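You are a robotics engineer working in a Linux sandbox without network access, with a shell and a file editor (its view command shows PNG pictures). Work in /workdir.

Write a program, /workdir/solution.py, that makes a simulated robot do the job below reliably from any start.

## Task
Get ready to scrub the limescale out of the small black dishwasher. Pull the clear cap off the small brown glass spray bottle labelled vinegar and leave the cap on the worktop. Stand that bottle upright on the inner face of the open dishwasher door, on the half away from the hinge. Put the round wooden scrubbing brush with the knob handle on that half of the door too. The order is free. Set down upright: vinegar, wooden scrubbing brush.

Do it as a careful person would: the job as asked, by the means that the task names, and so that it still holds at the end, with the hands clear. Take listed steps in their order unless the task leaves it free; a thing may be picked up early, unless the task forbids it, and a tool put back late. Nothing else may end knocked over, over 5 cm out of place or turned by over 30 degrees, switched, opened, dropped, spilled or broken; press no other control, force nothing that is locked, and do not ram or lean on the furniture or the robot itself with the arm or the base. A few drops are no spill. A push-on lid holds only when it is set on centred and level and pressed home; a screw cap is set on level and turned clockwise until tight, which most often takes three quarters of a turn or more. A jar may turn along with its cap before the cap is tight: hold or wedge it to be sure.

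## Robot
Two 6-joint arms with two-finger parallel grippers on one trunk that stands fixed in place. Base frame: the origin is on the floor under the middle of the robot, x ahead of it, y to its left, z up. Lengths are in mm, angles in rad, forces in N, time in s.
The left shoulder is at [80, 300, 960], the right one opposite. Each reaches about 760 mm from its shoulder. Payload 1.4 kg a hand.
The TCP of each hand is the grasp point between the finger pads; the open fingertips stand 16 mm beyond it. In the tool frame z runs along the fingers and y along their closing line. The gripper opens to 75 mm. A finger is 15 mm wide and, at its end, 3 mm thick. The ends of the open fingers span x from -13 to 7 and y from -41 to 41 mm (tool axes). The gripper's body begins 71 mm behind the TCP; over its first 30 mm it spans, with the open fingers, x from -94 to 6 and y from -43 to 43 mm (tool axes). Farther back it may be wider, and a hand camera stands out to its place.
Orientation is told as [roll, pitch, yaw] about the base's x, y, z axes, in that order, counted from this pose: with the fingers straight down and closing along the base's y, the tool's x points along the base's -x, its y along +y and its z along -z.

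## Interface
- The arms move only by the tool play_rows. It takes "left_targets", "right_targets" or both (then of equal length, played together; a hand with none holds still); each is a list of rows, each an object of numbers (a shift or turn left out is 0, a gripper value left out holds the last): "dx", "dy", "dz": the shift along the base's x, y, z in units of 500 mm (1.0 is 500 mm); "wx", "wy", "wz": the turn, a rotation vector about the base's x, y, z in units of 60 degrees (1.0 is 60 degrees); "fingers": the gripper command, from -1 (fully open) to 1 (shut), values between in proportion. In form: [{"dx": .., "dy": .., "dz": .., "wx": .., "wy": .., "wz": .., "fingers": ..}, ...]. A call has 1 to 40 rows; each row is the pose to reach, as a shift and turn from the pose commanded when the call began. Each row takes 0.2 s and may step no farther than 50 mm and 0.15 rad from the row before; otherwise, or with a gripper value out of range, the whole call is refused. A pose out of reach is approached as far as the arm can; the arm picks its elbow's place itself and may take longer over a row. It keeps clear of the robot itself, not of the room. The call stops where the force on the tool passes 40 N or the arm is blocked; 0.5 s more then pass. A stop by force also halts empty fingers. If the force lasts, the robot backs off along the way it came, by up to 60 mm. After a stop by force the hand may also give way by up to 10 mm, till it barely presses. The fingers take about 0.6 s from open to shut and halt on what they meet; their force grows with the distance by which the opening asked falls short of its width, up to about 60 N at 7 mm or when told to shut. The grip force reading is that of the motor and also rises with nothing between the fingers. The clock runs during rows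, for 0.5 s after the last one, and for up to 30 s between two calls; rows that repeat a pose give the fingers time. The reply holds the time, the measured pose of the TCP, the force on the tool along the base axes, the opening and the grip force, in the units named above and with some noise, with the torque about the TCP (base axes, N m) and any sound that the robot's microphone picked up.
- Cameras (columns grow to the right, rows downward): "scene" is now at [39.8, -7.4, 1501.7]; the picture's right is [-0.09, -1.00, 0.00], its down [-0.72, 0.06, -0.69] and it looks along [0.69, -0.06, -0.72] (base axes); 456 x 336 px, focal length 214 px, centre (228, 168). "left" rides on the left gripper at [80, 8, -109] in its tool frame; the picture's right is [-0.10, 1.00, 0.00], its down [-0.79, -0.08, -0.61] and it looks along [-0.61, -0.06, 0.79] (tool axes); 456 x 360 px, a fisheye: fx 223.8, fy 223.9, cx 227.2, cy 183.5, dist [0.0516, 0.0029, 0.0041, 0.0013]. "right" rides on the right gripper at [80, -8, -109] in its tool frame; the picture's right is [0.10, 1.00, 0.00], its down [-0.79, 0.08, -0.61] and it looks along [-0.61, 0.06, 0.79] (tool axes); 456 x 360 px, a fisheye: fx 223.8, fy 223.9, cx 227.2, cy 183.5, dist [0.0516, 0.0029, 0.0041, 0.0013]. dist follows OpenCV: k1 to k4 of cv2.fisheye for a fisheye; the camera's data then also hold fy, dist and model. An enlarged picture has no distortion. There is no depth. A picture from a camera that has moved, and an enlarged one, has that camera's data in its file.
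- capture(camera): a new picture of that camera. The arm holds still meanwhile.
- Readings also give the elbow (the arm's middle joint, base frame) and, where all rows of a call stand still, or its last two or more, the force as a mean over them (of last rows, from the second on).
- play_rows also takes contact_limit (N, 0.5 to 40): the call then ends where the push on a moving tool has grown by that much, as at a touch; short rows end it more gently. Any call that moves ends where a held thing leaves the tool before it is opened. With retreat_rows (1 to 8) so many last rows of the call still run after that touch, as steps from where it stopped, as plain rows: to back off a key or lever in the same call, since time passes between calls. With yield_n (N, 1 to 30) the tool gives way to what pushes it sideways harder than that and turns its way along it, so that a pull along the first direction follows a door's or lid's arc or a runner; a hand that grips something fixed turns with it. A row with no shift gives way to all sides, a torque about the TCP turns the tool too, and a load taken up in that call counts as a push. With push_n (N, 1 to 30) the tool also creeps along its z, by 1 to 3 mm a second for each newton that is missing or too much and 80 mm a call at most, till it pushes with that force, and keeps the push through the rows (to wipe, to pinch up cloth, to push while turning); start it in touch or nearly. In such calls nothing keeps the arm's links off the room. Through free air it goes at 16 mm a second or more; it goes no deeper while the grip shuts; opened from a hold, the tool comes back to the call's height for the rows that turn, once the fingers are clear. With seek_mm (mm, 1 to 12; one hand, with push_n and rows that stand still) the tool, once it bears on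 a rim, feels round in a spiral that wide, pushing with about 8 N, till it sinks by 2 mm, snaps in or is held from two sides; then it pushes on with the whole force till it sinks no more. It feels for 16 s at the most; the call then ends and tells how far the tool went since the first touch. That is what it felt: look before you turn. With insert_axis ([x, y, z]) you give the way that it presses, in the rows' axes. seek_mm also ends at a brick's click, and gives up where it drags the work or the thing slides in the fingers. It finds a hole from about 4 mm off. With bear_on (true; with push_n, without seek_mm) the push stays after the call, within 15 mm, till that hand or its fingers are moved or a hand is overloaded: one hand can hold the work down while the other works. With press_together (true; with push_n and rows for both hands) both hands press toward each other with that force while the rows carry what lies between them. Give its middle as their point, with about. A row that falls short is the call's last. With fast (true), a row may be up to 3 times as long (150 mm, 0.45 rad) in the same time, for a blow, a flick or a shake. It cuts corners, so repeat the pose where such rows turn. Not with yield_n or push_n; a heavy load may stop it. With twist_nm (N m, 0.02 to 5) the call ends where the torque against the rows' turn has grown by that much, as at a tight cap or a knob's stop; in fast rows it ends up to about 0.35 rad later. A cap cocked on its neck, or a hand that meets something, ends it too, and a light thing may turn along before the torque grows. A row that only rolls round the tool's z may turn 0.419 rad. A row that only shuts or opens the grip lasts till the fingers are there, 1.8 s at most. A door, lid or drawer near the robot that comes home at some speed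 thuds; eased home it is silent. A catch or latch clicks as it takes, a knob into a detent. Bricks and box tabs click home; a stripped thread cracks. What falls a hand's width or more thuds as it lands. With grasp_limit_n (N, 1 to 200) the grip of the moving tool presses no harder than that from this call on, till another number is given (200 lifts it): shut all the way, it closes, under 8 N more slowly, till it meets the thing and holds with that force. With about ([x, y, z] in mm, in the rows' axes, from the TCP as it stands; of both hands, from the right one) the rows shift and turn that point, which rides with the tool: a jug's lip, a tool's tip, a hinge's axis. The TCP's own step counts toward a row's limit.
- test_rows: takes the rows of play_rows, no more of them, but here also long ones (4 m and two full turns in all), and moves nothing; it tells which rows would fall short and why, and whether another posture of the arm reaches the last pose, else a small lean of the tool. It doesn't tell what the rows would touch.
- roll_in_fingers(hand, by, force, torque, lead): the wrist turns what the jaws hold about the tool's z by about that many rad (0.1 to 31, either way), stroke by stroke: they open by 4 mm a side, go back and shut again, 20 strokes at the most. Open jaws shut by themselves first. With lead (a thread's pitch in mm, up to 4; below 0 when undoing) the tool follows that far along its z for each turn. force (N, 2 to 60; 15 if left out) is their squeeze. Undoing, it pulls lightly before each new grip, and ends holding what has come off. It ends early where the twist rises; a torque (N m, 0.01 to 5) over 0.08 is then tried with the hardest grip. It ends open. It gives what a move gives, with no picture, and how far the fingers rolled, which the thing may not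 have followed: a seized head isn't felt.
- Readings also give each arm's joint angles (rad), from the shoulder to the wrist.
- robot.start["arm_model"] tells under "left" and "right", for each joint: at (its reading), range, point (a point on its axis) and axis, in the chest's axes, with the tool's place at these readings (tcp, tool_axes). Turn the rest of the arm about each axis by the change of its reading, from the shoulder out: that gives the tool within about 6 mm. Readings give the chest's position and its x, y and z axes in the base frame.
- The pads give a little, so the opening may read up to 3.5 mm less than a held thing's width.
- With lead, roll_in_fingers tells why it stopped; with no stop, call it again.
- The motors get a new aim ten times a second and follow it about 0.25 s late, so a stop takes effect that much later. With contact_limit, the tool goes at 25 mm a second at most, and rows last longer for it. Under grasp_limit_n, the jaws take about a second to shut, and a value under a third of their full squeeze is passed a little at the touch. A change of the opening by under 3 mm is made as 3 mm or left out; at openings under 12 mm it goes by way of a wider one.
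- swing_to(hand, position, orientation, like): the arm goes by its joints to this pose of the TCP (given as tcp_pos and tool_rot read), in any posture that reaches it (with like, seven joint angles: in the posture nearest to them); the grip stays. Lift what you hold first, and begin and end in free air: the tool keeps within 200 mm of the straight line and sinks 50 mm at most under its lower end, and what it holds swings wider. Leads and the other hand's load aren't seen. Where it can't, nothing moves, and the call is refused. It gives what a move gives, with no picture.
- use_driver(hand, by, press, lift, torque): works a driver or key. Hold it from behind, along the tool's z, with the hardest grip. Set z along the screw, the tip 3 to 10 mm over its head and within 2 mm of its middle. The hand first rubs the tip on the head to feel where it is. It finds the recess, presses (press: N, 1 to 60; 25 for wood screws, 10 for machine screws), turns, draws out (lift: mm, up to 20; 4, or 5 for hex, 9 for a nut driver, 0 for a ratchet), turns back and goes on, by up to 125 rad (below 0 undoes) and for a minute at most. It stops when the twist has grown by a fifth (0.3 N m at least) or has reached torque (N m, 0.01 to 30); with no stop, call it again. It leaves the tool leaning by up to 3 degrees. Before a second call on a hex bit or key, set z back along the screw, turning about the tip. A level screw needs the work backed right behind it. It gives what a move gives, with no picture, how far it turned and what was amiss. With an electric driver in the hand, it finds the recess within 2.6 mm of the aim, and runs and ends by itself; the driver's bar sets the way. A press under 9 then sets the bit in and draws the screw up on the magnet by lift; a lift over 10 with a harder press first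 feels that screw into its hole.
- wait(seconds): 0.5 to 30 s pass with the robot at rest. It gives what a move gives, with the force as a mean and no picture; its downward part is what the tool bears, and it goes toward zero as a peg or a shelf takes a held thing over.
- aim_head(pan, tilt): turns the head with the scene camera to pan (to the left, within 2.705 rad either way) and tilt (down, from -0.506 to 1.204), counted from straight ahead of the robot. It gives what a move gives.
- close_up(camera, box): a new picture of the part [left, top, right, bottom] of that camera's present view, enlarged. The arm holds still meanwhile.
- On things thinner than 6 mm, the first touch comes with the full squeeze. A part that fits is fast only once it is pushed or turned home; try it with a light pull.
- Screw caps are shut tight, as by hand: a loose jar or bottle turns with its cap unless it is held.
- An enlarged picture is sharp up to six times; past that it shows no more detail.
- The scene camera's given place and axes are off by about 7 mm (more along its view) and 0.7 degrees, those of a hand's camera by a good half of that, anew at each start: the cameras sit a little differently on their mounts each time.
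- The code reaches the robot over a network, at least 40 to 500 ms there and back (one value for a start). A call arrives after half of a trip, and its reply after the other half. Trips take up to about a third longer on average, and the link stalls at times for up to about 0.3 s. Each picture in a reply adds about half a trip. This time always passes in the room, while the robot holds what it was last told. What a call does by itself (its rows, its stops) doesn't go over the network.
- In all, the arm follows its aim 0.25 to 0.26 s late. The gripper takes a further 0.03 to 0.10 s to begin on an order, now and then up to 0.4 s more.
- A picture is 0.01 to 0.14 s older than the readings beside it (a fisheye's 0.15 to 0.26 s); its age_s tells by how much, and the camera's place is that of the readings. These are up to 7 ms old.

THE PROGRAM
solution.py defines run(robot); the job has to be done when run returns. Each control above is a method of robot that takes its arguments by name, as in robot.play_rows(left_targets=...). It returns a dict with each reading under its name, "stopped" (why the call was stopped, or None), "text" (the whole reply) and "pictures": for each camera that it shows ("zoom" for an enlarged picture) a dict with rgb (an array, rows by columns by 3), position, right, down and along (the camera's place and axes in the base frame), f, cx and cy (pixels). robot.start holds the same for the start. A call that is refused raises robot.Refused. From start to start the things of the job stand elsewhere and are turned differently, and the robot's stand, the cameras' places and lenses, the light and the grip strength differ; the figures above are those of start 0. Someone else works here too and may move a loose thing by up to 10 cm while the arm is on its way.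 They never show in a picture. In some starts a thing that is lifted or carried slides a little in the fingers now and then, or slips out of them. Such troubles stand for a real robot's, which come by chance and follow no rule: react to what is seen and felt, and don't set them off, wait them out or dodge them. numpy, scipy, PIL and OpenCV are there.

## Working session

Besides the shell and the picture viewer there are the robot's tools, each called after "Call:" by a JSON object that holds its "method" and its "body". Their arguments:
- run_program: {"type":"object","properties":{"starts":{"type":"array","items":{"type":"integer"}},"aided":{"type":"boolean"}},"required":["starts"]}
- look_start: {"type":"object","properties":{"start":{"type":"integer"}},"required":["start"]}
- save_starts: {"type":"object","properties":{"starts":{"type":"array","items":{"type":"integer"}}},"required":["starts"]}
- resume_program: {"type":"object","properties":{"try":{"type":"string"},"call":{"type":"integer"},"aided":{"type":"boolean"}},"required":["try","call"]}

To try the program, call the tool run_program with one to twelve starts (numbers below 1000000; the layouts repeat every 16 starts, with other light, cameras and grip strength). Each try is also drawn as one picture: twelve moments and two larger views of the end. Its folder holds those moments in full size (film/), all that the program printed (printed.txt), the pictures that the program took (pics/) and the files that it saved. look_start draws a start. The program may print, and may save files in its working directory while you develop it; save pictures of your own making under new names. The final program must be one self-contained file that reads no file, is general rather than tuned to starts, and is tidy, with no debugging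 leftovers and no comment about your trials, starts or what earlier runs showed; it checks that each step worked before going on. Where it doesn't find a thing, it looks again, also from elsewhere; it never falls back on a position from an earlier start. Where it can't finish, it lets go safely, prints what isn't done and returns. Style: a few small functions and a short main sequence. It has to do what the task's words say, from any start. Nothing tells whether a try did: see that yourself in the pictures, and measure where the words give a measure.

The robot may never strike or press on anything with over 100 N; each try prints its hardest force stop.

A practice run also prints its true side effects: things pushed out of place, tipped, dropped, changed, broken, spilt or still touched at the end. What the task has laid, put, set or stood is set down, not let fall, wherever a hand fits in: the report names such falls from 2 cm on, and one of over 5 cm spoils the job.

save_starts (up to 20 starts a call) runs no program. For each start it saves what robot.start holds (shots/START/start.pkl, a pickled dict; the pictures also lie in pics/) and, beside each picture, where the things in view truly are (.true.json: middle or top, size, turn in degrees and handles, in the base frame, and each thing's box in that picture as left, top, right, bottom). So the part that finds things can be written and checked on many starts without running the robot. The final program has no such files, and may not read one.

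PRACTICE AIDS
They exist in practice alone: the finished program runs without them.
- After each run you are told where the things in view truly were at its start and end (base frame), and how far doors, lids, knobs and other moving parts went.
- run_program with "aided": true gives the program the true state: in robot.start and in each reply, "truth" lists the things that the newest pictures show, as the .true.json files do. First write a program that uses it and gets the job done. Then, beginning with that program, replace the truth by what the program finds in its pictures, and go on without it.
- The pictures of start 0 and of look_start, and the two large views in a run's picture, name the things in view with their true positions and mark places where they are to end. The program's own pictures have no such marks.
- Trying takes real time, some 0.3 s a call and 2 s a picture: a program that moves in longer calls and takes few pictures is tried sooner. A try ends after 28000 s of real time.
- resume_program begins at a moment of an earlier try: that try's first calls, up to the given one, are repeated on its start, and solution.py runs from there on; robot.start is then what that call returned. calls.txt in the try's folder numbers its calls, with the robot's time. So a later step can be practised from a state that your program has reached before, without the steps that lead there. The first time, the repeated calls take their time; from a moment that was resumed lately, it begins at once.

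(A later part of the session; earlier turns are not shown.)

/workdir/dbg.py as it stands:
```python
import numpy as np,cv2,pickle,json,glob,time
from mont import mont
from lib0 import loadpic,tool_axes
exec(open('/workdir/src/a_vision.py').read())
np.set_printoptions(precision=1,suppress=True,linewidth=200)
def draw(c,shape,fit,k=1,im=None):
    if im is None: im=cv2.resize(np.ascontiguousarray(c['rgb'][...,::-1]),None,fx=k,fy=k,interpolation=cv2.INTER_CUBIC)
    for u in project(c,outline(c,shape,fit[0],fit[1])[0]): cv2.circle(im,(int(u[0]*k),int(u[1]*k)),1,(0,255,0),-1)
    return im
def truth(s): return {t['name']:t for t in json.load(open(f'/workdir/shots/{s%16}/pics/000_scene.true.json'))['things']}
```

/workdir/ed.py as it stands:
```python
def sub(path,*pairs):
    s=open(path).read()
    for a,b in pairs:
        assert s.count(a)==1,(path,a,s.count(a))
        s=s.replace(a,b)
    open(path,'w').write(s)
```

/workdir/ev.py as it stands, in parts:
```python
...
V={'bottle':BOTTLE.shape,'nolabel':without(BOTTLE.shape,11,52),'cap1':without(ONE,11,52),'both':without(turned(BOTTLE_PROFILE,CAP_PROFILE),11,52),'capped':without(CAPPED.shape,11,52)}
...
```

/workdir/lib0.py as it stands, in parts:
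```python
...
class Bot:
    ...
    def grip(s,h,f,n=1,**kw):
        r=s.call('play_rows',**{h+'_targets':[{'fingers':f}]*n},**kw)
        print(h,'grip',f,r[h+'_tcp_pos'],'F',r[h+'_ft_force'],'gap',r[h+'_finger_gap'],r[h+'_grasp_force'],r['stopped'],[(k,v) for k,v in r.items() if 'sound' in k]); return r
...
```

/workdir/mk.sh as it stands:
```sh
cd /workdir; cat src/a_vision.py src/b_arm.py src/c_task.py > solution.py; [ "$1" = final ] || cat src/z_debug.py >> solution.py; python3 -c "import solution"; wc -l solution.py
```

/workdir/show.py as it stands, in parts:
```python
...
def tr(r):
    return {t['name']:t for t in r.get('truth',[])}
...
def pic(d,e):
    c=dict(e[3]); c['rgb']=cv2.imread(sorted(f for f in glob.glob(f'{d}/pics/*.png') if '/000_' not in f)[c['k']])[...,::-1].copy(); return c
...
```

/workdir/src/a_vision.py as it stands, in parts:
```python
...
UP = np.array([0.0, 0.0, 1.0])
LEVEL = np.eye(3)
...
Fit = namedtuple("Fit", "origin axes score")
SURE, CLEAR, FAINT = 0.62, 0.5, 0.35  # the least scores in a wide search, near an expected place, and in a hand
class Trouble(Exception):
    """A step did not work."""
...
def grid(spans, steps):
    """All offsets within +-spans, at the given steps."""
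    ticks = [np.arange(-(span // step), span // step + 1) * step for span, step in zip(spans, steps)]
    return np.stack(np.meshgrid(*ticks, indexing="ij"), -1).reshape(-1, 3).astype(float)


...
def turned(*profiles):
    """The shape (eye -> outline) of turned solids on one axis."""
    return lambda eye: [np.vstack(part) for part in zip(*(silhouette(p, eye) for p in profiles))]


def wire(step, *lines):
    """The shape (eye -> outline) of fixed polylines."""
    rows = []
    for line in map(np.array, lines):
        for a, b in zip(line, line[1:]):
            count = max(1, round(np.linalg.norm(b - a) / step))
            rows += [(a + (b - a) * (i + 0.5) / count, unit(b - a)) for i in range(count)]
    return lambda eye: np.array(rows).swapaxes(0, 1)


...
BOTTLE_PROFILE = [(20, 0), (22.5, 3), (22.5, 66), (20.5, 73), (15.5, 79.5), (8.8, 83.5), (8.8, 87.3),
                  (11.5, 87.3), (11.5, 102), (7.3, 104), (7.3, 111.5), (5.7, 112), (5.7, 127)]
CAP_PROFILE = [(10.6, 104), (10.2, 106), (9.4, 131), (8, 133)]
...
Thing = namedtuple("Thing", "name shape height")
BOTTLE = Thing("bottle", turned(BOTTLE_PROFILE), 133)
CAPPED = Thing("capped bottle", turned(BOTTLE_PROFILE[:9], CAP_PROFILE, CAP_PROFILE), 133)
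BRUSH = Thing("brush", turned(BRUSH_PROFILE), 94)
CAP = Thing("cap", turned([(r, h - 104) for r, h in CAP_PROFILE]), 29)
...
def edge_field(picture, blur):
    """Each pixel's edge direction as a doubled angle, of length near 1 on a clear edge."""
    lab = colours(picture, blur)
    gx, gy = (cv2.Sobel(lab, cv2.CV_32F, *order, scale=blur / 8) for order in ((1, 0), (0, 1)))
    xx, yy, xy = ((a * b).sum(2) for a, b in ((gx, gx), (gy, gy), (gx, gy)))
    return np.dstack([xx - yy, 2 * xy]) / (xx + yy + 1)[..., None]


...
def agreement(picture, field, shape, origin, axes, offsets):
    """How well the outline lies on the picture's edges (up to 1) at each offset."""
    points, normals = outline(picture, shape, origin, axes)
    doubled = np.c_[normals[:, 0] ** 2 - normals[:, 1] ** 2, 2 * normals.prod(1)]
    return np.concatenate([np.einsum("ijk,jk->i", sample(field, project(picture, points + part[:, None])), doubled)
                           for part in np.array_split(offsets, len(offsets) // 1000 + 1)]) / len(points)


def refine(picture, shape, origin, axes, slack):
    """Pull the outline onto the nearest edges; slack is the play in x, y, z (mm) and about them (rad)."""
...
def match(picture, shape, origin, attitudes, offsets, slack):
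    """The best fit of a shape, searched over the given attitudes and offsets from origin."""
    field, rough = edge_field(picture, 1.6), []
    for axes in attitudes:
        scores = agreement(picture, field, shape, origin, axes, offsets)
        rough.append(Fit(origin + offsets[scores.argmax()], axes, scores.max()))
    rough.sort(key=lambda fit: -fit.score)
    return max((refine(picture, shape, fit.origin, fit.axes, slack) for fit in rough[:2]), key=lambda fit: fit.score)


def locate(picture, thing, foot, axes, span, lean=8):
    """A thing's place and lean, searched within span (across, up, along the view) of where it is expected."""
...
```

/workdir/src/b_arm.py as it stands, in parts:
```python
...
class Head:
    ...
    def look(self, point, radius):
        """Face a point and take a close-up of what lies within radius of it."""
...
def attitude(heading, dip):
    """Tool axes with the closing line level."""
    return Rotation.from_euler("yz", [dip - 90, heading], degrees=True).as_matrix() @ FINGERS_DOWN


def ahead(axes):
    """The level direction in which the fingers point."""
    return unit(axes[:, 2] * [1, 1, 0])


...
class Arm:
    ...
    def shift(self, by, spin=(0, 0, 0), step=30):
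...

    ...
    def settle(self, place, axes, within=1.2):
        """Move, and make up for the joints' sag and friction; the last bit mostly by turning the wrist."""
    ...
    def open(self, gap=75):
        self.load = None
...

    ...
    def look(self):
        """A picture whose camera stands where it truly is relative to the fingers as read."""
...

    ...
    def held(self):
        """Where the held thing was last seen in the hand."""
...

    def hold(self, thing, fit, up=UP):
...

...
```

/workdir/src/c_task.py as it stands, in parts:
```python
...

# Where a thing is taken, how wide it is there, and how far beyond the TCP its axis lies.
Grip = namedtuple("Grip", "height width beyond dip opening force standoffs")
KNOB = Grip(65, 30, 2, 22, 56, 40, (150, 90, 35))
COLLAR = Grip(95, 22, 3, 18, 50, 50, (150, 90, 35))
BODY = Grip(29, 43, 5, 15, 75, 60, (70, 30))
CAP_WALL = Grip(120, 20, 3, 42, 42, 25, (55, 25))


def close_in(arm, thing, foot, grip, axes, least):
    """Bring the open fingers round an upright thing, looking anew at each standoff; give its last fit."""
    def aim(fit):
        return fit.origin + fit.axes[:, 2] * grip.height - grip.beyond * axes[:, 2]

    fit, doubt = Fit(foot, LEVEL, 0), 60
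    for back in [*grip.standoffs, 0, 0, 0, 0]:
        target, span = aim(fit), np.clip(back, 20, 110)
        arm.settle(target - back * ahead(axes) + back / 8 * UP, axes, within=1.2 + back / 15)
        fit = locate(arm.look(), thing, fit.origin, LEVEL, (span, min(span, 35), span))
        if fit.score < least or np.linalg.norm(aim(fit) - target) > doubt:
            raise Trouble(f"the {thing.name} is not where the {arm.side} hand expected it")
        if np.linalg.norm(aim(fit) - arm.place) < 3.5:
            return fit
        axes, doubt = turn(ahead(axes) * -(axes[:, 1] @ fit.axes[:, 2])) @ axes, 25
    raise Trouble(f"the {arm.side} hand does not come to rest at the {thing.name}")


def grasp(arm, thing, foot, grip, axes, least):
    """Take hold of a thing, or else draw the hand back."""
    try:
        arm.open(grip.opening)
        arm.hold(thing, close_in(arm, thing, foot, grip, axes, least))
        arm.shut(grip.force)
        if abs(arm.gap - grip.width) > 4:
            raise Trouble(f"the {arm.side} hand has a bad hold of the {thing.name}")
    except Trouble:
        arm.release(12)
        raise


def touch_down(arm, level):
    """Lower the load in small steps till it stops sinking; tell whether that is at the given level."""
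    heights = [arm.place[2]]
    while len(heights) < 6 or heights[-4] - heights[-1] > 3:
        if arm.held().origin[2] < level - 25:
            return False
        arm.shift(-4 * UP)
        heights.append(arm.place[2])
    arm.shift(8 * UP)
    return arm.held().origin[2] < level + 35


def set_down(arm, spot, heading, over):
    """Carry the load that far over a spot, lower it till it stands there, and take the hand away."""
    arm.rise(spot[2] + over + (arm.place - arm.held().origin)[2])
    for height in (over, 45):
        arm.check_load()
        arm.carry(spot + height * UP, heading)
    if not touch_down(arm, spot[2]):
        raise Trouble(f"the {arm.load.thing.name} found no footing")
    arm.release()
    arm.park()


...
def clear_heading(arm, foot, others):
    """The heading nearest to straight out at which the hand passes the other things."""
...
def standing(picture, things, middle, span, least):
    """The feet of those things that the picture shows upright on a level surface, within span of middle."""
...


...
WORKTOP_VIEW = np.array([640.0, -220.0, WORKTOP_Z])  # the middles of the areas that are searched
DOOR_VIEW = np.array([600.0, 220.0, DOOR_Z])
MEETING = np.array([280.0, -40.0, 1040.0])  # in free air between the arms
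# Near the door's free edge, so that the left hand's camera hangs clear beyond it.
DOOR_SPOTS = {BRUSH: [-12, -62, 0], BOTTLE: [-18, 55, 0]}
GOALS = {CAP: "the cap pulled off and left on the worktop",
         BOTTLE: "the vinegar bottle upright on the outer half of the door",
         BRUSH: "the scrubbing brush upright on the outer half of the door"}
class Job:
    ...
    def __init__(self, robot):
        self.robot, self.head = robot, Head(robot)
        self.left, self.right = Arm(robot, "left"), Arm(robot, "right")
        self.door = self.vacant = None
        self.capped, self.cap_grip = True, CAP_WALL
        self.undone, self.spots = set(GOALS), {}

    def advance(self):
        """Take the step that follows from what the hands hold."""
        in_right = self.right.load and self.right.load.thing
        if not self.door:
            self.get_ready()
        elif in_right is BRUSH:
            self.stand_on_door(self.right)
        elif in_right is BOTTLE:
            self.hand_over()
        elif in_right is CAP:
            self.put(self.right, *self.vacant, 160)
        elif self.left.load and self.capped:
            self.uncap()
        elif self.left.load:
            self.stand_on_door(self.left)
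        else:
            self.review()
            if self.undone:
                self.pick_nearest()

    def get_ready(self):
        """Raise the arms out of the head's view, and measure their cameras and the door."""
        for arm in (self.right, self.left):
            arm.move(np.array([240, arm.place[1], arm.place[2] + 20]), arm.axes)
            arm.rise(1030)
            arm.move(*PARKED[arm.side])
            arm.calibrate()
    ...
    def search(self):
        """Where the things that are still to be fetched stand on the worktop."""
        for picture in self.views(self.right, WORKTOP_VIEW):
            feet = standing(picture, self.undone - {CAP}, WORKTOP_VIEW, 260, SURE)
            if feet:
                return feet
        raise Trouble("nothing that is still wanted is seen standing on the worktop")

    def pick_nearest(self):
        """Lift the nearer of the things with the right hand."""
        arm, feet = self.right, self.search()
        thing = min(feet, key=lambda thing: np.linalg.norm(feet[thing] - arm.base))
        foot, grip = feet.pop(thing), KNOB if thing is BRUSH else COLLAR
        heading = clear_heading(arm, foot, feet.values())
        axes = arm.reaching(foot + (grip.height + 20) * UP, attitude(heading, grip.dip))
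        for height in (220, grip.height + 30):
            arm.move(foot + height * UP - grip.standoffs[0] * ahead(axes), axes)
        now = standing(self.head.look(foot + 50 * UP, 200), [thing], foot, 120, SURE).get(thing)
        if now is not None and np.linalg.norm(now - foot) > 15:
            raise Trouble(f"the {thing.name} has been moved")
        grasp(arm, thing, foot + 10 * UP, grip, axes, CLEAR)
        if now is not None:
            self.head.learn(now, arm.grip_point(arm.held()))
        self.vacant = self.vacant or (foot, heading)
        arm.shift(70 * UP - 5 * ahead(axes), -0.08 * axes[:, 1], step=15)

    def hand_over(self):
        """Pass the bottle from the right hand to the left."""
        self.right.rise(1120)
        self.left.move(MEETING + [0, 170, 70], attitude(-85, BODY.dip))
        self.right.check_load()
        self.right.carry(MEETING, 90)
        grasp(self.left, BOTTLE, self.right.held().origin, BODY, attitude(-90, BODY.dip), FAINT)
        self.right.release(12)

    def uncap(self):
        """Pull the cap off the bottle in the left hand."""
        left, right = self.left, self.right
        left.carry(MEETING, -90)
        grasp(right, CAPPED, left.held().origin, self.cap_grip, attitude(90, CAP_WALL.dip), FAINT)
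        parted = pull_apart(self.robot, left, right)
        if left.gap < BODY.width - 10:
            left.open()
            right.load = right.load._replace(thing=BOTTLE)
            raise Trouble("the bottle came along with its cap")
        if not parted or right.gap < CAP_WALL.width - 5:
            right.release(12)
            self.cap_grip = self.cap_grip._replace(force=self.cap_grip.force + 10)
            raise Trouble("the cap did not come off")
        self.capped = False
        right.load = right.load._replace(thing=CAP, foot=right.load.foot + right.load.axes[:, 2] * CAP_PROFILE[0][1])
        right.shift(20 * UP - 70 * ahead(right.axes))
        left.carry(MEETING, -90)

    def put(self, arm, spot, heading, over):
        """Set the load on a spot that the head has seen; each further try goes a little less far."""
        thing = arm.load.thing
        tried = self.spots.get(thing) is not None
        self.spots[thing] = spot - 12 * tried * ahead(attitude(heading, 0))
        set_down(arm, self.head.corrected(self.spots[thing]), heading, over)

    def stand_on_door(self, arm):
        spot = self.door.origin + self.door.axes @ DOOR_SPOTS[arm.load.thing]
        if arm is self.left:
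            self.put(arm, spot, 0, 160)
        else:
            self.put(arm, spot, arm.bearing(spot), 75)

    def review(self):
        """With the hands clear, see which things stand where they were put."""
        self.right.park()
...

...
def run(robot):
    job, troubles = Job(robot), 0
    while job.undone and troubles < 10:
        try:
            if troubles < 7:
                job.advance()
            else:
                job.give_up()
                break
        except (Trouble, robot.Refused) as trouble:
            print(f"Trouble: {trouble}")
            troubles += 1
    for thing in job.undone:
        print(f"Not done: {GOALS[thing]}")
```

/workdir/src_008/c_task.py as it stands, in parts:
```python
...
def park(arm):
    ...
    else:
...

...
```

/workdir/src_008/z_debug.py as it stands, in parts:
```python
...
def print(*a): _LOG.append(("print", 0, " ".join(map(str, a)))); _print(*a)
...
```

View /workdir/runs/013_start6/film.png

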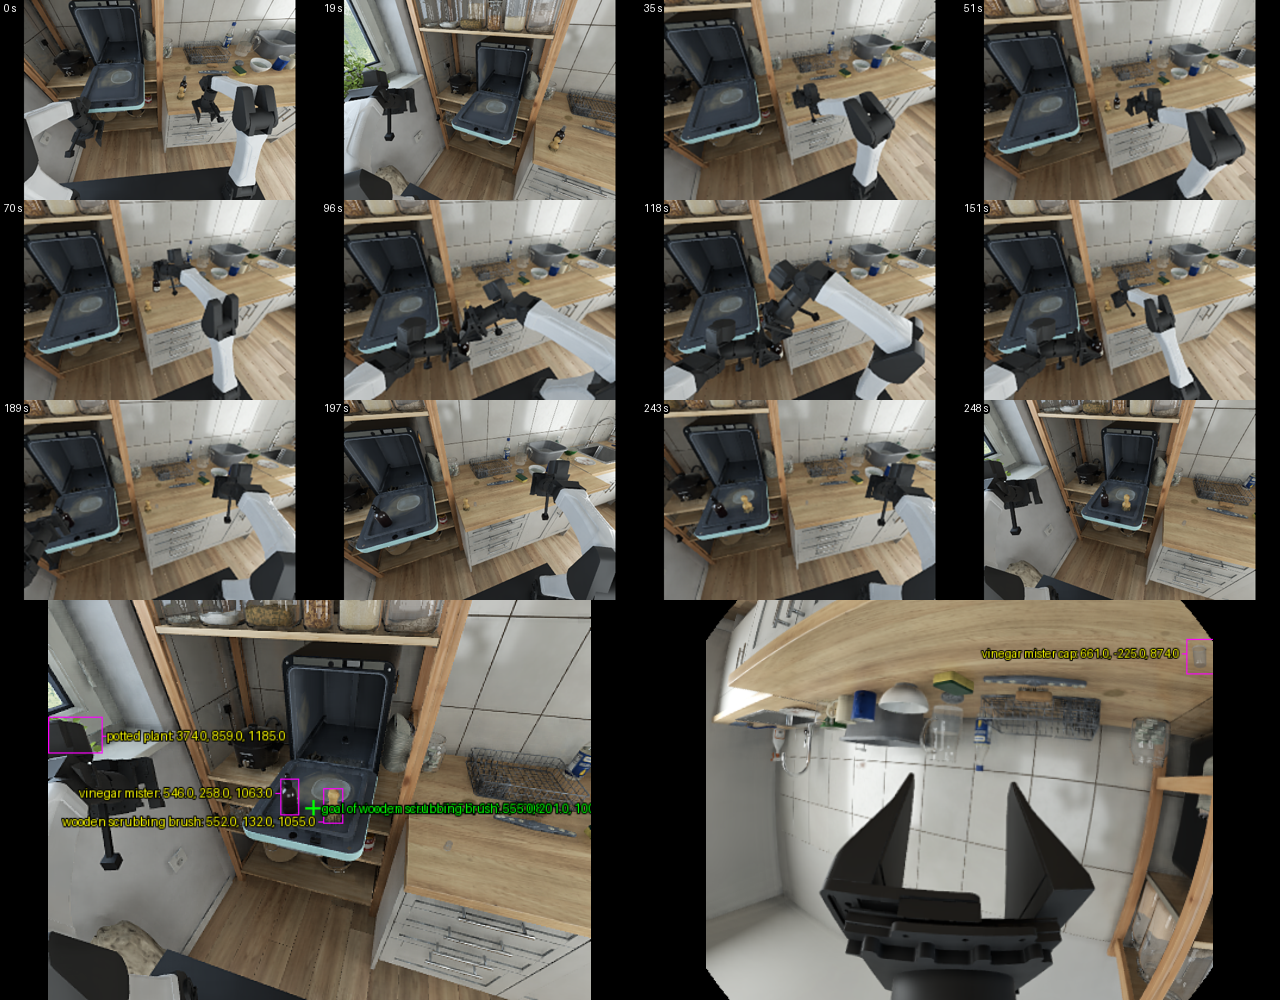

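```bash
cd /workdir && python3 show.py 013_start6 cf | tail -32; echo; python3 show.py 013_start9 cf | grep -n "touch_d" | head -14;  python3 show.py 013_start15 cf 20 50
```

```text
  FIT 145 BRUSH head [ 636.8 -144.6  860. ] d [-3.2 75.4  0. ] lean [0. 0.] 0.76 true [650.0, -157.0, 860.0] 0
146 pick_ne R d90,296,-47 p488.2,-187.0,1077.2 r0.3,-68.1,13.7 F-1.3,-1.0,0.2 g49.5 
147 pick_ne R d4,3,-122 p495.3,-182.8,963.9 r0.3,-69.1,14.8 F0.1,-0.3,1.9 g49.5 
  FIT 150 BRUSH head [ 636.3 -144.9  860. ] d [-0.5 -0.3  0. ] lean [0. 0.] 0.72 true [650.0, -157.0, 860.0] 0
151 open R d0,0,0 p495.4,-182.8,962.8 r0.1,-69.0,15.1 F-1.9,-0.6,0.3 g55.5 
152 close_i R d-5,-1,-8 p491.5,-183.9,956.3 r-0.5,-68.4,15.7 F-0.8,-1.4,2.5 g55.5 
  FIT 153 BRUSH hand [ 638.4 -151.6  888.5] d [ 1.5 -7.1 18.5] lean [ 1.1 -0.8] 0.77 true [650.0, -157.0, 860.0] 0
154 close_i R d60,7,9 p547.8,-176.0,961.4 r2.2,-67.6,13.5 F0.2,0.8,-1.2 g55.5 
  FIT 155 BRUSH hand [ 646.1 -153.9  885.8] d [ 7.7 -2.2 -2.7] lean [-1.3 -1.3] 0.77 true [650.0, -157.0, 860.0] 0
156 close_i R d61,11,-6 p609.3,-164.5,958.8 r2.3,-67.9,13.0 F-6.0,-0.6,-0.7 g55.5 
  FIT 157 BRUSH hand [ 644.5 -156.2  881.4] d [-1.6 -2.3 -4.4] lean [-0.3 -1.1] 0.73 true [650.0, -157.0, 860.0] 0
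158 close_i R d33,7,-12 p642.2,-158.2,947.3 r3.1,-68.2,12.2 F-4.5,-0.7,-0.1 g55.5 
  FIT 159 BRUSH hand [ 647.8 -156.4  879.9] d [ 3.3 -0.2 -1.5] lean [-2.6 -1.2] 0.81 true [650.0, -157.0, 860.0] 0
160 shut R d0,0,0 p642.4,-158.4,947.1 r3.1,-68.2,12.2 F-3.7,-0.6,0.4 g29.4 
161 pick_ne R d-5,-1,70 p637.5,-159.7,996.9 r3.8,-70.4,11.4 F2.9,1.0,-2.3 g29.4 
162 rise R d0,0,153 p636.3,-159.3,1165.0 r3.8,-72.0,11.3 F-7.3,-1.0,-6.0 g29.3 
  FIT 163 BRUSH hand [ 646.  -156.  1098.5] d [-0.2  0.3  0.4] lean [-6.3 -2.5] 0.74 true [646.0, -159.0, 1075.0] 4
164 carry R d-103,287,-16 p535.6,124.8,1150.3 r3.6,-73.2,38.9 F-7.5,-7.4,-5.7 g29.3 
  FIT 165 BRUSH hand [ 543.6  132.9 1084. ] d [-0.5 -0.3 -0. ] lean [-5.5 -5.6] 0.83 true [547.0, 121.0, 1061.0] 5
166 carry R d2,7,-30 p538.0,131.7,1120.7 r3.6,-68.7,39.6 F-3.5,-3.3,-2.2 g29.3 
167 touch_d R d-0,-0,-4 p539.1,132.5,1109.0 r3.5,-67.6,39.7 F2.7,2.4,1.3 g29.3 
168 touch_d R d-0,-0,-4 p539.4,133.5,1097.6 r3.4,-66.7,39.8 F12.0,9.9,6.4 g29.3 
169 touch_d R d-0,-0,-4 p540.2,133.9,1096.7 r3.4,-67.3,39.7 F6.4,6.8,3.7 g29.3 
170 touch_d R d-0,-0,-4 p539.8,134.0,1096.5 r3.5,-67.8,39.7 F5.7,5.7,3.4 g29.3 
171 touch_d R d-0,-0,-4 p540.0,134.1,1096.4 r3.5,-68.3,39.7 F6.5,4.1,3.8 g29.3 
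172 touch_d R d0,0,8 p537.8,132.0,1109.3 r3.6,-68.7,39.6 F-6.3,-5.0,-4.3 g29.3 
173 open R d0,0,0 p537.9,131.8,1109.9 r3.8,-68.8,39.6 F-6.5,-5.8,-4.3 g59.3 
174 release R d-47,-45,45 p492.7,91.3,1148.3 r3.9,-68.1,39.5 F4.8,3.5,3.4 g59.3 
175 park R d-93,-571,-18 p396.1,-481.2,1129.7 r-0.3,-65.0,-27.5 F-3.0,3.8,-4.5 g59.3 
  FIT 178 CAP head [ 647.3 -211.6  860. ] d [-3.6  1.6  0. ] lean [0. 0.] 0.92 true [661.0, -225.0, 860.0] 0
  FIT 181 BOTTLE head [ 528.6  258.  1008. ] d [ 4.5 -1.1  0. ] lean [0. 0.] 0.66 true [546.0, 258.0, 1007.0] 1
  FIT 184 BRUSH head [ 535.3  136.2 1008. ] d [ 4.1 -5.9  0. ] lean [0. 0.] 0.81 true [552.0, 132.0, 1007.0] 1

37:42 touch_d R d-0,-0,-4 p541.6,184.9,1119.5 r-2.7,-81.1,48.6 F0.5,0.5,1.9 g29.2 
38:43 touch_d R d-0,-0,-4 p541.6,185.1,1111.7 r-2.5,-80.6,48.4 F0.9,1.5,1.1 g29.2 
39:44 touch_d R d-0,-0,-4 p541.3,186.1,1104.5 r-2.5,-80.3,48.4 F2.6,2.1,1.6 g29.2 
40:45 touch_d R d-0,-0,-4 p541.5,186.2,1097.4 r-2.4,-80.1,48.3 F3.3,2.0,1.1 g29.2 
41:46 touch_d R d-0,-0,-4 p541.8,186.4,1091.2 r-2.3,-79.9,48.3 F3.5,3.2,1.0 g29.2 
42:47 touch_d R d-0,-0,-4 p541.9,186.5,1087.7 r-2.3,-79.8,48.3 F4.1,3.7,2.2 g29.2 
43:48 touch_d R d-0,-0,-4 p541.8,186.7,1081.5 r-2.3,-79.7,48.2 F3.1,2.7,1.9 g29.2 
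44:49 touch_d R d-0,-0,-4 p542.1,186.8,1080.2 r-2.4,-79.9,48.3 F4.5,4.4,3.6 g29.2 
45:50 touch_d R d-0,-0,-4 p541.7,186.5,1080.8 r-2.5,-80.4,48.5 F4.3,4.2,3.3 g29.2 
46:51 touch_d R d-0,-0,-4 p541.3,186.3,1081.6 r-2.7,-80.7,48.6 F4.1,3.3,3.1 g29.2 
47:52 touch_d R d0,0,8 p541.1,186.2,1081.1 r-2.6,-80.5,48.5 F-3.5,-2.4,-1.7 g29.2 
129:139 touch_d R d-0,-0,-4 p608.0,-146.3,921.3 r2.6,-49.0,12.9 F2.4,0.9,0.8 g20.7 
130:140 touch_d R d-0,-0,-4 p608.4,-146.3,918.6 r2.6,-49.2,12.9 F0.1,0.3,2.0 g20.7 
131:141 touch_d R d-0,-0,-4 p608.4,-146.3,913.2 r2.6,-49.0,12.9 F-0.5,0.7,2.2 g20.7 
  FIT 21 BRUSH head [ 662.4 -257.8  860. ] d [ 56.1 -91.7   0. ] lean [0. 0.] 0.52 true [600.0, -150.0, 860.0] 0
22 open R d0,0,0 p462.2,-173.7,963.5 r1.2,-69.0,2.6 F0.0,-0.6,0.5 g55.9 
23 close_i R d-7,-2,-9 p455.6,-176.1,952.7 r-0.1,-67.9,3.8 F4.4,1.1,0.9 g55.9 
  FIT 24 BRUSH hand [ 601.2 -144.7  852.5] d [ -5.2  21.4 -17.5] lean [ 1.8 -1.4] 0.84 true [600.0, -150.0, 860.0] 0
25 close_i R d56,23,-23 p504.2,-155.7,925.0 r1.9,-67.5,2.0 F-3.9,-1.8,1.3 g55.9 
26 close_i R d7,2,4 p512.5,-152.5,931.5 r4.3,-68.3,-0.1 F-3.1,-1.0,0.1 g55.9 
  FIT 27 BRUSH hand [ 600.8 -148.8  853.6] d [-0.4 -4.   1.1] lean [ 2.9 -1.3] 0.83 true [600.0, -150.0, 860.0] 0
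28 close_i R d55,-1,-8 p570.0,-151.9,927.8 r7.1,-68.5,-3.0 F-4.2,-0.6,0.4 g55.9 
29 close_i R d-2,-1,-4 p568.4,-152.2,924.0 r5.9,-67.5,-2.0 F-2.1,-0.1,0.9 g55.9 
  FIT 30 BRUSH hand [ 602.  -149.9  855.5] d [ 1.2 -1.1  1.8] lean [ 2.2 -1.5] 0.84 true [600.0, -150.0, 860.0] 0
31 close_i R d34,0,-3 p600.9,-151.3,920.5 r4.1,-67.7,-0.1 F-3.6,-1.3,0.0 g55.9 
32 close_i R d1,-1,1 p601.1,-152.1,920.6 r3.7,-67.7,0.3 F-4.6,-1.7,0.1 g55.9 
33 close_i R d1,0,1 p601.3,-152.2,920.6 r3.8,-67.7,0.2 F-4.4,-0.9,1.2 g55.9 
34 close_i R d1,0,1 p602.1,-152.0,920.7 r3.9,-67.9,0.2 F0.2,-0.2,0.4 g55.9 
  FIT 35 BRUSH hand [ 602.6 -150.6  856.5] d [ 0.6 -0.7  1.1] lean [ 2.1 -1.4] 0.85 true [600.0, -150.0, 860.0] 0
36 shut R d0,0,0 p602.7,-151.6,920.8 r4.0,-68.0,0.0 F-3.6,-0.9,0.5 g29.2 
37 pick_ne R d-5,-0,70 p596.4,-153.7,975.1 r4.4,-71.0,-0.4 F0.6,-1.3,-2.3 g29.2 
38 rise R d0,0,172 p598.2,-153.8,1163.1 r6.1,-72.5,-2.0 F-1.6,-0.6,-0.8 g29.2 
  FIT 39 BRUSH hand [ 604.  -151.8 1099.3] d [ 0.1 -0.2  0. ] lean [-2.9 -1.8] 0.78 true [598.0, -153.0, 1100.0] 5
40 carry R d-53,321,-19 p546.9,165.5,1142.9 r16.2,-83.7,26.5 F-5.6,-5.0,-4.0 g29.2 
  FIT 41 BRUSH hand [ 559.1  178.7 1081.2] d [-0.7 -0.2 -0.3] lean [ -9.3 -10.2] 0.77 true [549.0, 172.0, 1075.0] 15
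42 carry R d2,6,-27 p548.1,171.2,1115.8 r9.2,-79.1,34.5 F-10.5,-10.5,-4.9 g29.6 
43 touch_d R d-0,-0,-4 p548.7,171.1,1116.6 r9.3,-79.2,34.4 F0.3,-1.0,1.1 g29.2 
44 touch_d R d-0,-0,-4 p549.0,171.1,1110.1 r9.0,-78.9,34.7 F0.4,0.6,0.8 g29.6 
45 touch_d R d-0,-0,-4 p549.7,171.6,1101.1 r8.7,-78.5,35.0 F2.0,2.6,1.1 g29.2 
46 touch_d R d-0,-0,-4 p549.8,172.3,1096.3 r8.6,-78.4,35.1 F1.7,3.0,1.6 g29.6 
47 touch_d R d-0,-0,-4 p550.3,172.5,1089.7 r8.5,-78.2,35.2 F3.2,3.3,1.2 g29.6 
48 touch_d R d-0,-0,-4 p550.2,173.6,1086.0 r8.5,-78.2,35.2 F3.0,3.4,0.5 g29.2 
49 touch_d R d-0,-0,-4 p550.2,173.4,1078.9 r8.3,-77.9,35.4 F5.2,5.3,2.7 g29.6 
50 touch_d R d-0,-0,-4 p550.3,173.8,1077.0 r8.4,-78.0,35.4 F5.5,4.7,3.1 g29.2 
```

```bash
cd /workdir && cat > ev4.py <<'E'
import os; os.environ['OMP_NUM_THREADS']=os.environ['OPENBLAS_NUM_THREADS']='1'
from show import *
from ev import V
R={}
for d in sorted(sum((glob.glob(f'/workdir/runs/{p}*') for p in sys.argv[1:]),[])):
    T={}; seen=set()
    for e in pickle.load(open(d+'/log.pkl','rb')):
        if e[0]=='call': last=e; T.update(tr(e[4]))
        if e[0]=='fit' and e[2]=='BOTTLE' and 'dist' not in e[3]:
            k='door' if e[4][0][2]>1000 else 'wide' if 'search' in last[5] else 'near'
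            if k in seen or k=='near': continue
            seen.add(k); c=pic(d,e); t=np.array(T['vinegar mister']['centre'][:2]+[e[5][2]])
            row=[]
            for n in ('bottle','nolabel','both'):
                offs=grid([260,260,0] if k=='wide' else [90,90,0],[3,3,1]); near=np.linalg.norm(e[5]+offs-t,axis=1)<40
                row+=[match(c,V[n],e[5],[LEVEL],o,[10,10,0,0,0,0]).score for o in(offs[near],offs[~near])]
            print(d[-11:],k,(np.array(row)*100).round(),flush=True)
E
timeout 550 python3 ev4.py 009 011 013 | sort -k2,2
```

```text
/011_start3 door [72. 32. 71. 27. 54. 20.]
/013_start1 door [75. 27. 75. 24. 54. 14.]
/013_start6 door [64. 23. 64. 22. 50. 16.]
/013_start7 door [63. 33. 67. 32. 52. 23.]
/013_start9 door [75. 21. 74. 19. 55. 16.]
011_start10 door [75. 25. 75. 25. 57. 26.]
013_start12 door [65. 63. 65. 63. 52. 32.]
/009_start1 wide [93. 50. 93. 42. 90. 33.]
/009_start3 wide [89. 64. 89. 62. 88. 59.]
/011_start1 wide [93. 52. 92. 51. 91. 34.]
/011_start3 wide [89. 54. 89. 53. 88. 58.]
/013_start1 wide [92. 54. 92. 53. 90. 35.]
/013_start6 wide [66. 53. 66. 51. 71. 37.]
/013_start7 wide [87. 52. 87. 53. 87. 37.]
/013_start9 wide [88. 52. 88. 51. 88. 32.]
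009_start10 wide [87. 49. 87. 49. 87. 37.]
011_start10 wide [86. 50. 86. 50. 86. 38.]
013_start12 wide [74. 74. 73. 73. 82. 82.]
013_start15 wide [86. 52. 86. 51. 85. 38.]
```

```bash
cd /workdir && python3 - <<'E'
import pickle,numpy as np
s=pickle.load(open('shots/0/start.pkl','rb')); print(s['arm_model']['right']['range'])
for run,lo,hi in (('013_start6',76,89),('013_start12',101,121),('013_start1',0,0),('013_start7',0,0),('013_start9',0,0)):
    L=[e for e in pickle.load(open(f'runs/{run}/log.pkl','rb')) if e[0]=='call' and e[2]=='play_rows']
    for e in L:
        r=e[4]
        if 'right_targets' in e[3] and 'uncap' in e[5] and ('shut' in e[5] or any('reach' in k for k in r)): print(run,e[1],r['right_tcp_pos'],np.degrees(r['right_tool_rot']).round(),r['right_joint angles'],[v for k,v in r.items() if 'reach' in k])
E
```

```text
[[-2.58309, 3.01942], [-1.53589, 2.05949], [0.0, 0.0], [0.03491, 3.05433], [-1.53589, 1.53589], [0.03491, 3.10669], [-2.05949, 2.05949]]
013_start6 79 [283.1, -92.1, 1168.2] [ -2. -49.  92.] [0.469, -0.038, 0.0, 1.206, 1.482, 0.841, -0.925] ['row 1 (row 1: joint 4 at its end (1 is at the shoulder); short by 5.0 mm and 0.017 rad)']
013_start6 80 [281.2, -93.1, 1163.5] [ -1. -48.  91.] [0.473, -0.044, 0.0, 1.223, 1.482, 0.848, -0.925] ['row 1 (row 1: joint 4 at its end (1 is at the shoulder); short by 3.0 mm and 0.017 rad)']
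013_start6 88 [287.3, -21.4, 1147.5] [  2. -48.  89.] [0.675, 0.068, 0.0, 1.204, 1.278, 0.939, -0.691] []
013_start12 103 [283.1, -91.8, 1167.7] [ -1. -49.  91.] [0.468, -0.037, 0.0, 1.203, 1.484, 0.84, -0.916] ['row 1 (row 1: joint 4 at its end (1 is at the shoulder); short by 6.0 mm and 0.035 rad)']
013_start12 105 [278.4, -93.4, 1162.1] [  0. -48.  89.] [0.475, -0.047, 0.0, 1.23, 1.484, 0.85, -0.906] ['row 1 (row 1: joint 4 at its end (1 is at the shoulder); short by 5.0 mm and 0.0 rad)']
013_start12 115 [282.3, -32.7, 1175.7] [  1. -48.  89.] [0.658, 0.091, 0.0, 1.044, 1.408, 0.937, -0.702] []
013_start12 120 [291.1, -65.8, 1223.1] [-12. -55. 100.] [0.508, 0.042, 0.0, 0.941, 1.475, 0.801, -0.85] ['row 3 (row 3: joint 4 at its end (1 is at the shoulder); short by 22.0 mm and 0.0 rad)']
013_start1 108 [287.3, -23.4, 1145.8] [  6. -47.  85.] [0.658, 0.096, 0.0, 1.171, 1.321, 0.911, -0.681] []
013_start7 186 [284.9, -46.3, 1127.1] [  4. -48.  87.] [0.604, -0.003, 0.0, 1.356, 1.262, 0.892, -0.754] []
013_start9 125 [287.0, -31.3, 1137.7] [  4. -48.  87.] [0.642, 0.044, 0.0, 1.267, 1.274, 0.909, -0.714] []
```

```bash
cd /workdir && cp -r src src_013 && python3 - <<'E'
from ed import sub
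sub('src/a_vision.py',
('''def wire(step''','''def unlabelled(shape):
    """A bottle's shape without the stretch that its pale label covers."""
    def rest(eye):
        points, tangents = shape(eye)
        bare = (points[:, 2] < 11) | (points[:, 2] > 52)
        return points[bare], tangents[bare]
    return rest


def wire(step'''),
('''BOTTLE = Thing("bottle", turned(BOTTLE_PROFILE), 133)
CAPPED = Thing("capped bottle", turned(BOTTLE_PROFILE[:9], CAP_PROFILE, CAP_PROFILE), 133)
''','''BOTTLE = Thing("bottle", unlabelled(turned(BOTTLE_PROFILE)), 127)
CAPPED = Thing("capped bottle", unlabelled(turned(BOTTLE_PROFILE, CAP_PROFILE)), 133)
'''),
('''    field, rough = edge_field(picture, 1.6), []
    for axes in attitudes:
        scores = agreement(picture, field, shape, origin, axes, offsets)
        rough.append(Fit(origin + offsets[scores.argmax()], axes, scores.max()))
    rough.sort(key=lambda fit: -fit.score)
    return max((refine(picture, shape, fit.origin, fit.axes, slack) for fit in rough[:2]), key=lambda fit: fit.score)
''','''    field, fits = edge_field(picture, 1.6), []
    scores = np.array([agreement(picture, field, shape, origin, axes, offsets) for axes in attitudes])
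    for _ in range(3):
        i, j = np.unravel_index(scores.argmax(), scores.shape)
        fits.append(refine(picture, shape, origin + offsets[j], attitudes[i], slack))
        scores[:, np.linalg.norm(offsets - offsets[j], axis=1) < 15] -= 1
    return max(fits, key=lambda fit: fit.score)
'''))
sub('src/c_task.py',
('''# Where a thing is taken, how wide it is there, and how far beyond the TCP its axis lies.
Grip = namedtuple("Grip", "height width beyond dip opening force standoffs")
KNOB = Grip(65, 30, 2, 22, 56, 40, (150, 90, 35))
COLLAR = Grip(95, 22, 3, 18, 50, 50, (150, 90, 35))
BODY = Grip(29, 43, 5, 15, 75, 60, (70, 30))
CAP_WALL = Grip(120, 20, 3, 42, 42, 25, (55, 25))


def close_in(arm, thing, foot, grip, axes, least):''','''# At what height a thing is taken, how wide it is there, and how far beyond the TCP its axis lies.
Grip = namedtuple("Grip", "thing height width beyond dip opening force least_score standoffs")
KNOB = Grip(BRUSH, 65, 30, 2, 22, 56, 40, SURE, (150, 90, 35))
COLLAR = Grip(CAPPED, 95, 22, 3, 18, 50, 50, CLEAR, (150, 90, 35))
BODY = Grip(CAPPED, 29, 43, 5, 15, 75, 60, FAINT, (70, 30))
CAP_WALL = Grip(CAPPED, 120, 20, 3, 42, 42, 25, FAINT, (55, 25))


def close_in(arm, foot, grip, axes):'''),
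('''        target, span = aim(fit), np.clip(back, 20, 110)
        arm.settle(target - back * ahead(axes) + back / 8 * UP, axes, within=1.2 + back / 15)
        fit = locate(arm.look(), thing, fit.origin, LEVEL, (span, min(span, 35), span))
        if fit.score < least or np.linalg.norm(aim(fit) - target) > doubt:
            raise Trouble(f"the {thing.name} is not''','''        target, span = aim(fit), max(0.75 * back, 20)
        arm.settle(target - back * ahead(axes) + back / 5 * UP, axes, within=1.2 + back / 15)
        fit = locate(arm.look(), grip.thing, fit.origin, LEVEL, (span, min(span, 55), span))
        if fit.score < grip.least_score or np.linalg.norm((aim(fit) - target)[:2]) > doubt:
            raise Trouble(f"the {grip.thing.name} is not'''),
('''come to rest at the {thing.name}")


def grasp(arm, thing, foot, grip, axes, least):''','''come to rest at the {grip.thing.name}")


def grasp(arm, foot, grip, axes):'''),
('arm.hold(thing, close_in(arm, thing, foot, grip, axes, least))','arm.hold(grip.thing, close_in(arm, foot, grip, axes))'),
('bad hold of the {thing.name}','bad hold of the {grip.thing.name}'),
('''    """Lower the load in small steps till it stops sinking; tell whether that is at the given level."""
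    heights = [arm.place[2]]
    while len(heights) < 6 or heights[-4] - heights[-1] > 3:
        if arm.held().origin[2] < level - 25:
            return False
        arm.shift(-4 * UP)
        heights.append(arm.place[2])
    arm.shift(8 * UP)
    return arm.held().origin[2] < level + 35
''','''    """Lower the load in small steps till it stops sinking, and ease off; tell whether it rests at level."""
    heights = [arm.place[2]]
    while len(heights) < (5 if heights[0] - heights[-1] > 6 else 9) or heights[-4] - heights[-1] > 3:
        if arm.held().origin[2] < level - 40:
            return False
        arm.shift(-4 * UP)
        heights.append(arm.place[2])
    arm.shift(8 * UP)
    for _ in range(3):
        if arm.place[2] > heights[-1] + 2.5:
            arm.shift(-3 * UP)
    return arm.held().origin[2] < level + 40
'''),
('for height in (over, 45):','for height in (over, 48):'),
('MEETING = np.array([280.0, -40.0, 1040.0])','MEETING = np.array([280.0, -25.0, 1035.0])'),
('''        self.door = self.vacant = None
        self.capped, self.cap_grip = True, CAP_WALL
        self.undone, self.spots = set(GOALS), {}
''','''        self.door, self.cap_grip = None, CAP_WALL
        self.vacated = []  # the places on the worktop that things were taken from, with the hand's heading
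        self.spots = {}  # where each thing was put
        self.undone = set(GOALS)
'''),
('''        in_right = self.right.load and self.right.load.thing
''','''        in_left, in_right = (arm.load and arm.load.thing for arm in (self.left, self.right))
'''),
('''        elif in_right is BOTTLE:
            self.hand_over()
        elif in_right is CAP:
            self.put(self.right, *self.vacant, 160)
        elif self.left.load and self.capped:
            self.uncap()
        elif self.left.load:
            self.stand_on_door(self.left)
        else:
            self.review()
            if self.undone:
                self.pick_nearest()
''','''        elif in_right is CAP:
            self.put(self.right, *self.vacated[0], 160)
        elif in_left is BOTTLE:
            self.stand_on_door(self.left)
        elif in_left is CAPPED:
            self.uncap()
        elif in_right is CAPPED:
            self.hand_over()
        else:
            self.review()
            if self.wanted():
                self.pick_nearest()

    def wanted(self):
        """The things that are still to be fetched from the worktop."""
        return [thing for goal, thing in ((BOTTLE, CAPPED), (BRUSH, BRUSH)) if goal in self.undone]
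'''),
('''        """Where the things that are still to be fetched stand on the worktop."""''','''        """Where the wanted things stand on the worktop."""'''),
('standing(picture, self.undone - {CAP}, WORKTOP_VIEW','standing(picture, self.wanted(), WORKTOP_VIEW'),
('''        heading = clear_heading(arm, foot, feet.values())
''','''        grip = grip._replace(standoffs=np.minimum(grip.standoffs, np.hypot(*(foot - arm.base)[:2]) - 300))
        heading = clear_heading(arm, foot, feet.values())
'''),
('grasp(arm, thing, foot + 10 * UP, grip, axes, CLEAR)','grasp(arm, foot, grip, axes)'),
('self.vacant = self.vacant or (foot, heading)','self.vacated.append((foot, heading))'),
('grasp(self.left, BOTTLE, self.right.held().origin, BODY, attitude(-90, BODY.dip), FAINT)','grasp(self.left, self.right.held().origin, BODY, attitude(-90, BODY.dip))'),
('grasp(right, CAPPED, left.held().origin, self.cap_grip, attitude(90, CAP_WALL.dip), FAINT)','grasp(right, left.held().origin, self.cap_grip, attitude(90, CAP_WALL.dip))'),
('''            right.load = right.load._replace(thing=BOTTLE)
''',''),
('''        self.capped = False
''','''        left.load = left.load._replace(thing=BOTTLE)
'''),
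('''        tried = self.spots.get(thing) is not None
        self.spots[thing] = spot - 12 * tried * ahead(attitude(heading, 0))
''','''        self.spots[thing] = spot - 12 * (thing in self.spots) * ahead(attitude(heading, 0))
'''),
('each further try goes a little less far','a second try goes a little less far'),
('''        spot = self.door.origin + self.door.axes @ DOOR_SPOTS[arm.load.thing]
''','''        spot = self.door.origin + self.door.axes @ DOOR_SPOTS[arm.side]
'''),
('DOOR_SPOTS = {BRUSH: [-12, -62, 0], BOTTLE: [-18, 55, 0]}','DOOR_SPOTS = {"right": [-12, -62, 0], "left": [-18, 55, 0]}'),
('''            self.put(self.right, *self.vacant, 160)
        self.right.park()''','''            set_down(self.right, *self.vacated[-1], 160)
        self.right.park()'''),
('while job.undone and troubles < 10:','while job.wanted() and troubles < 10:'),
)
E
sh mk.sh
```

```text
711 solution.py
```

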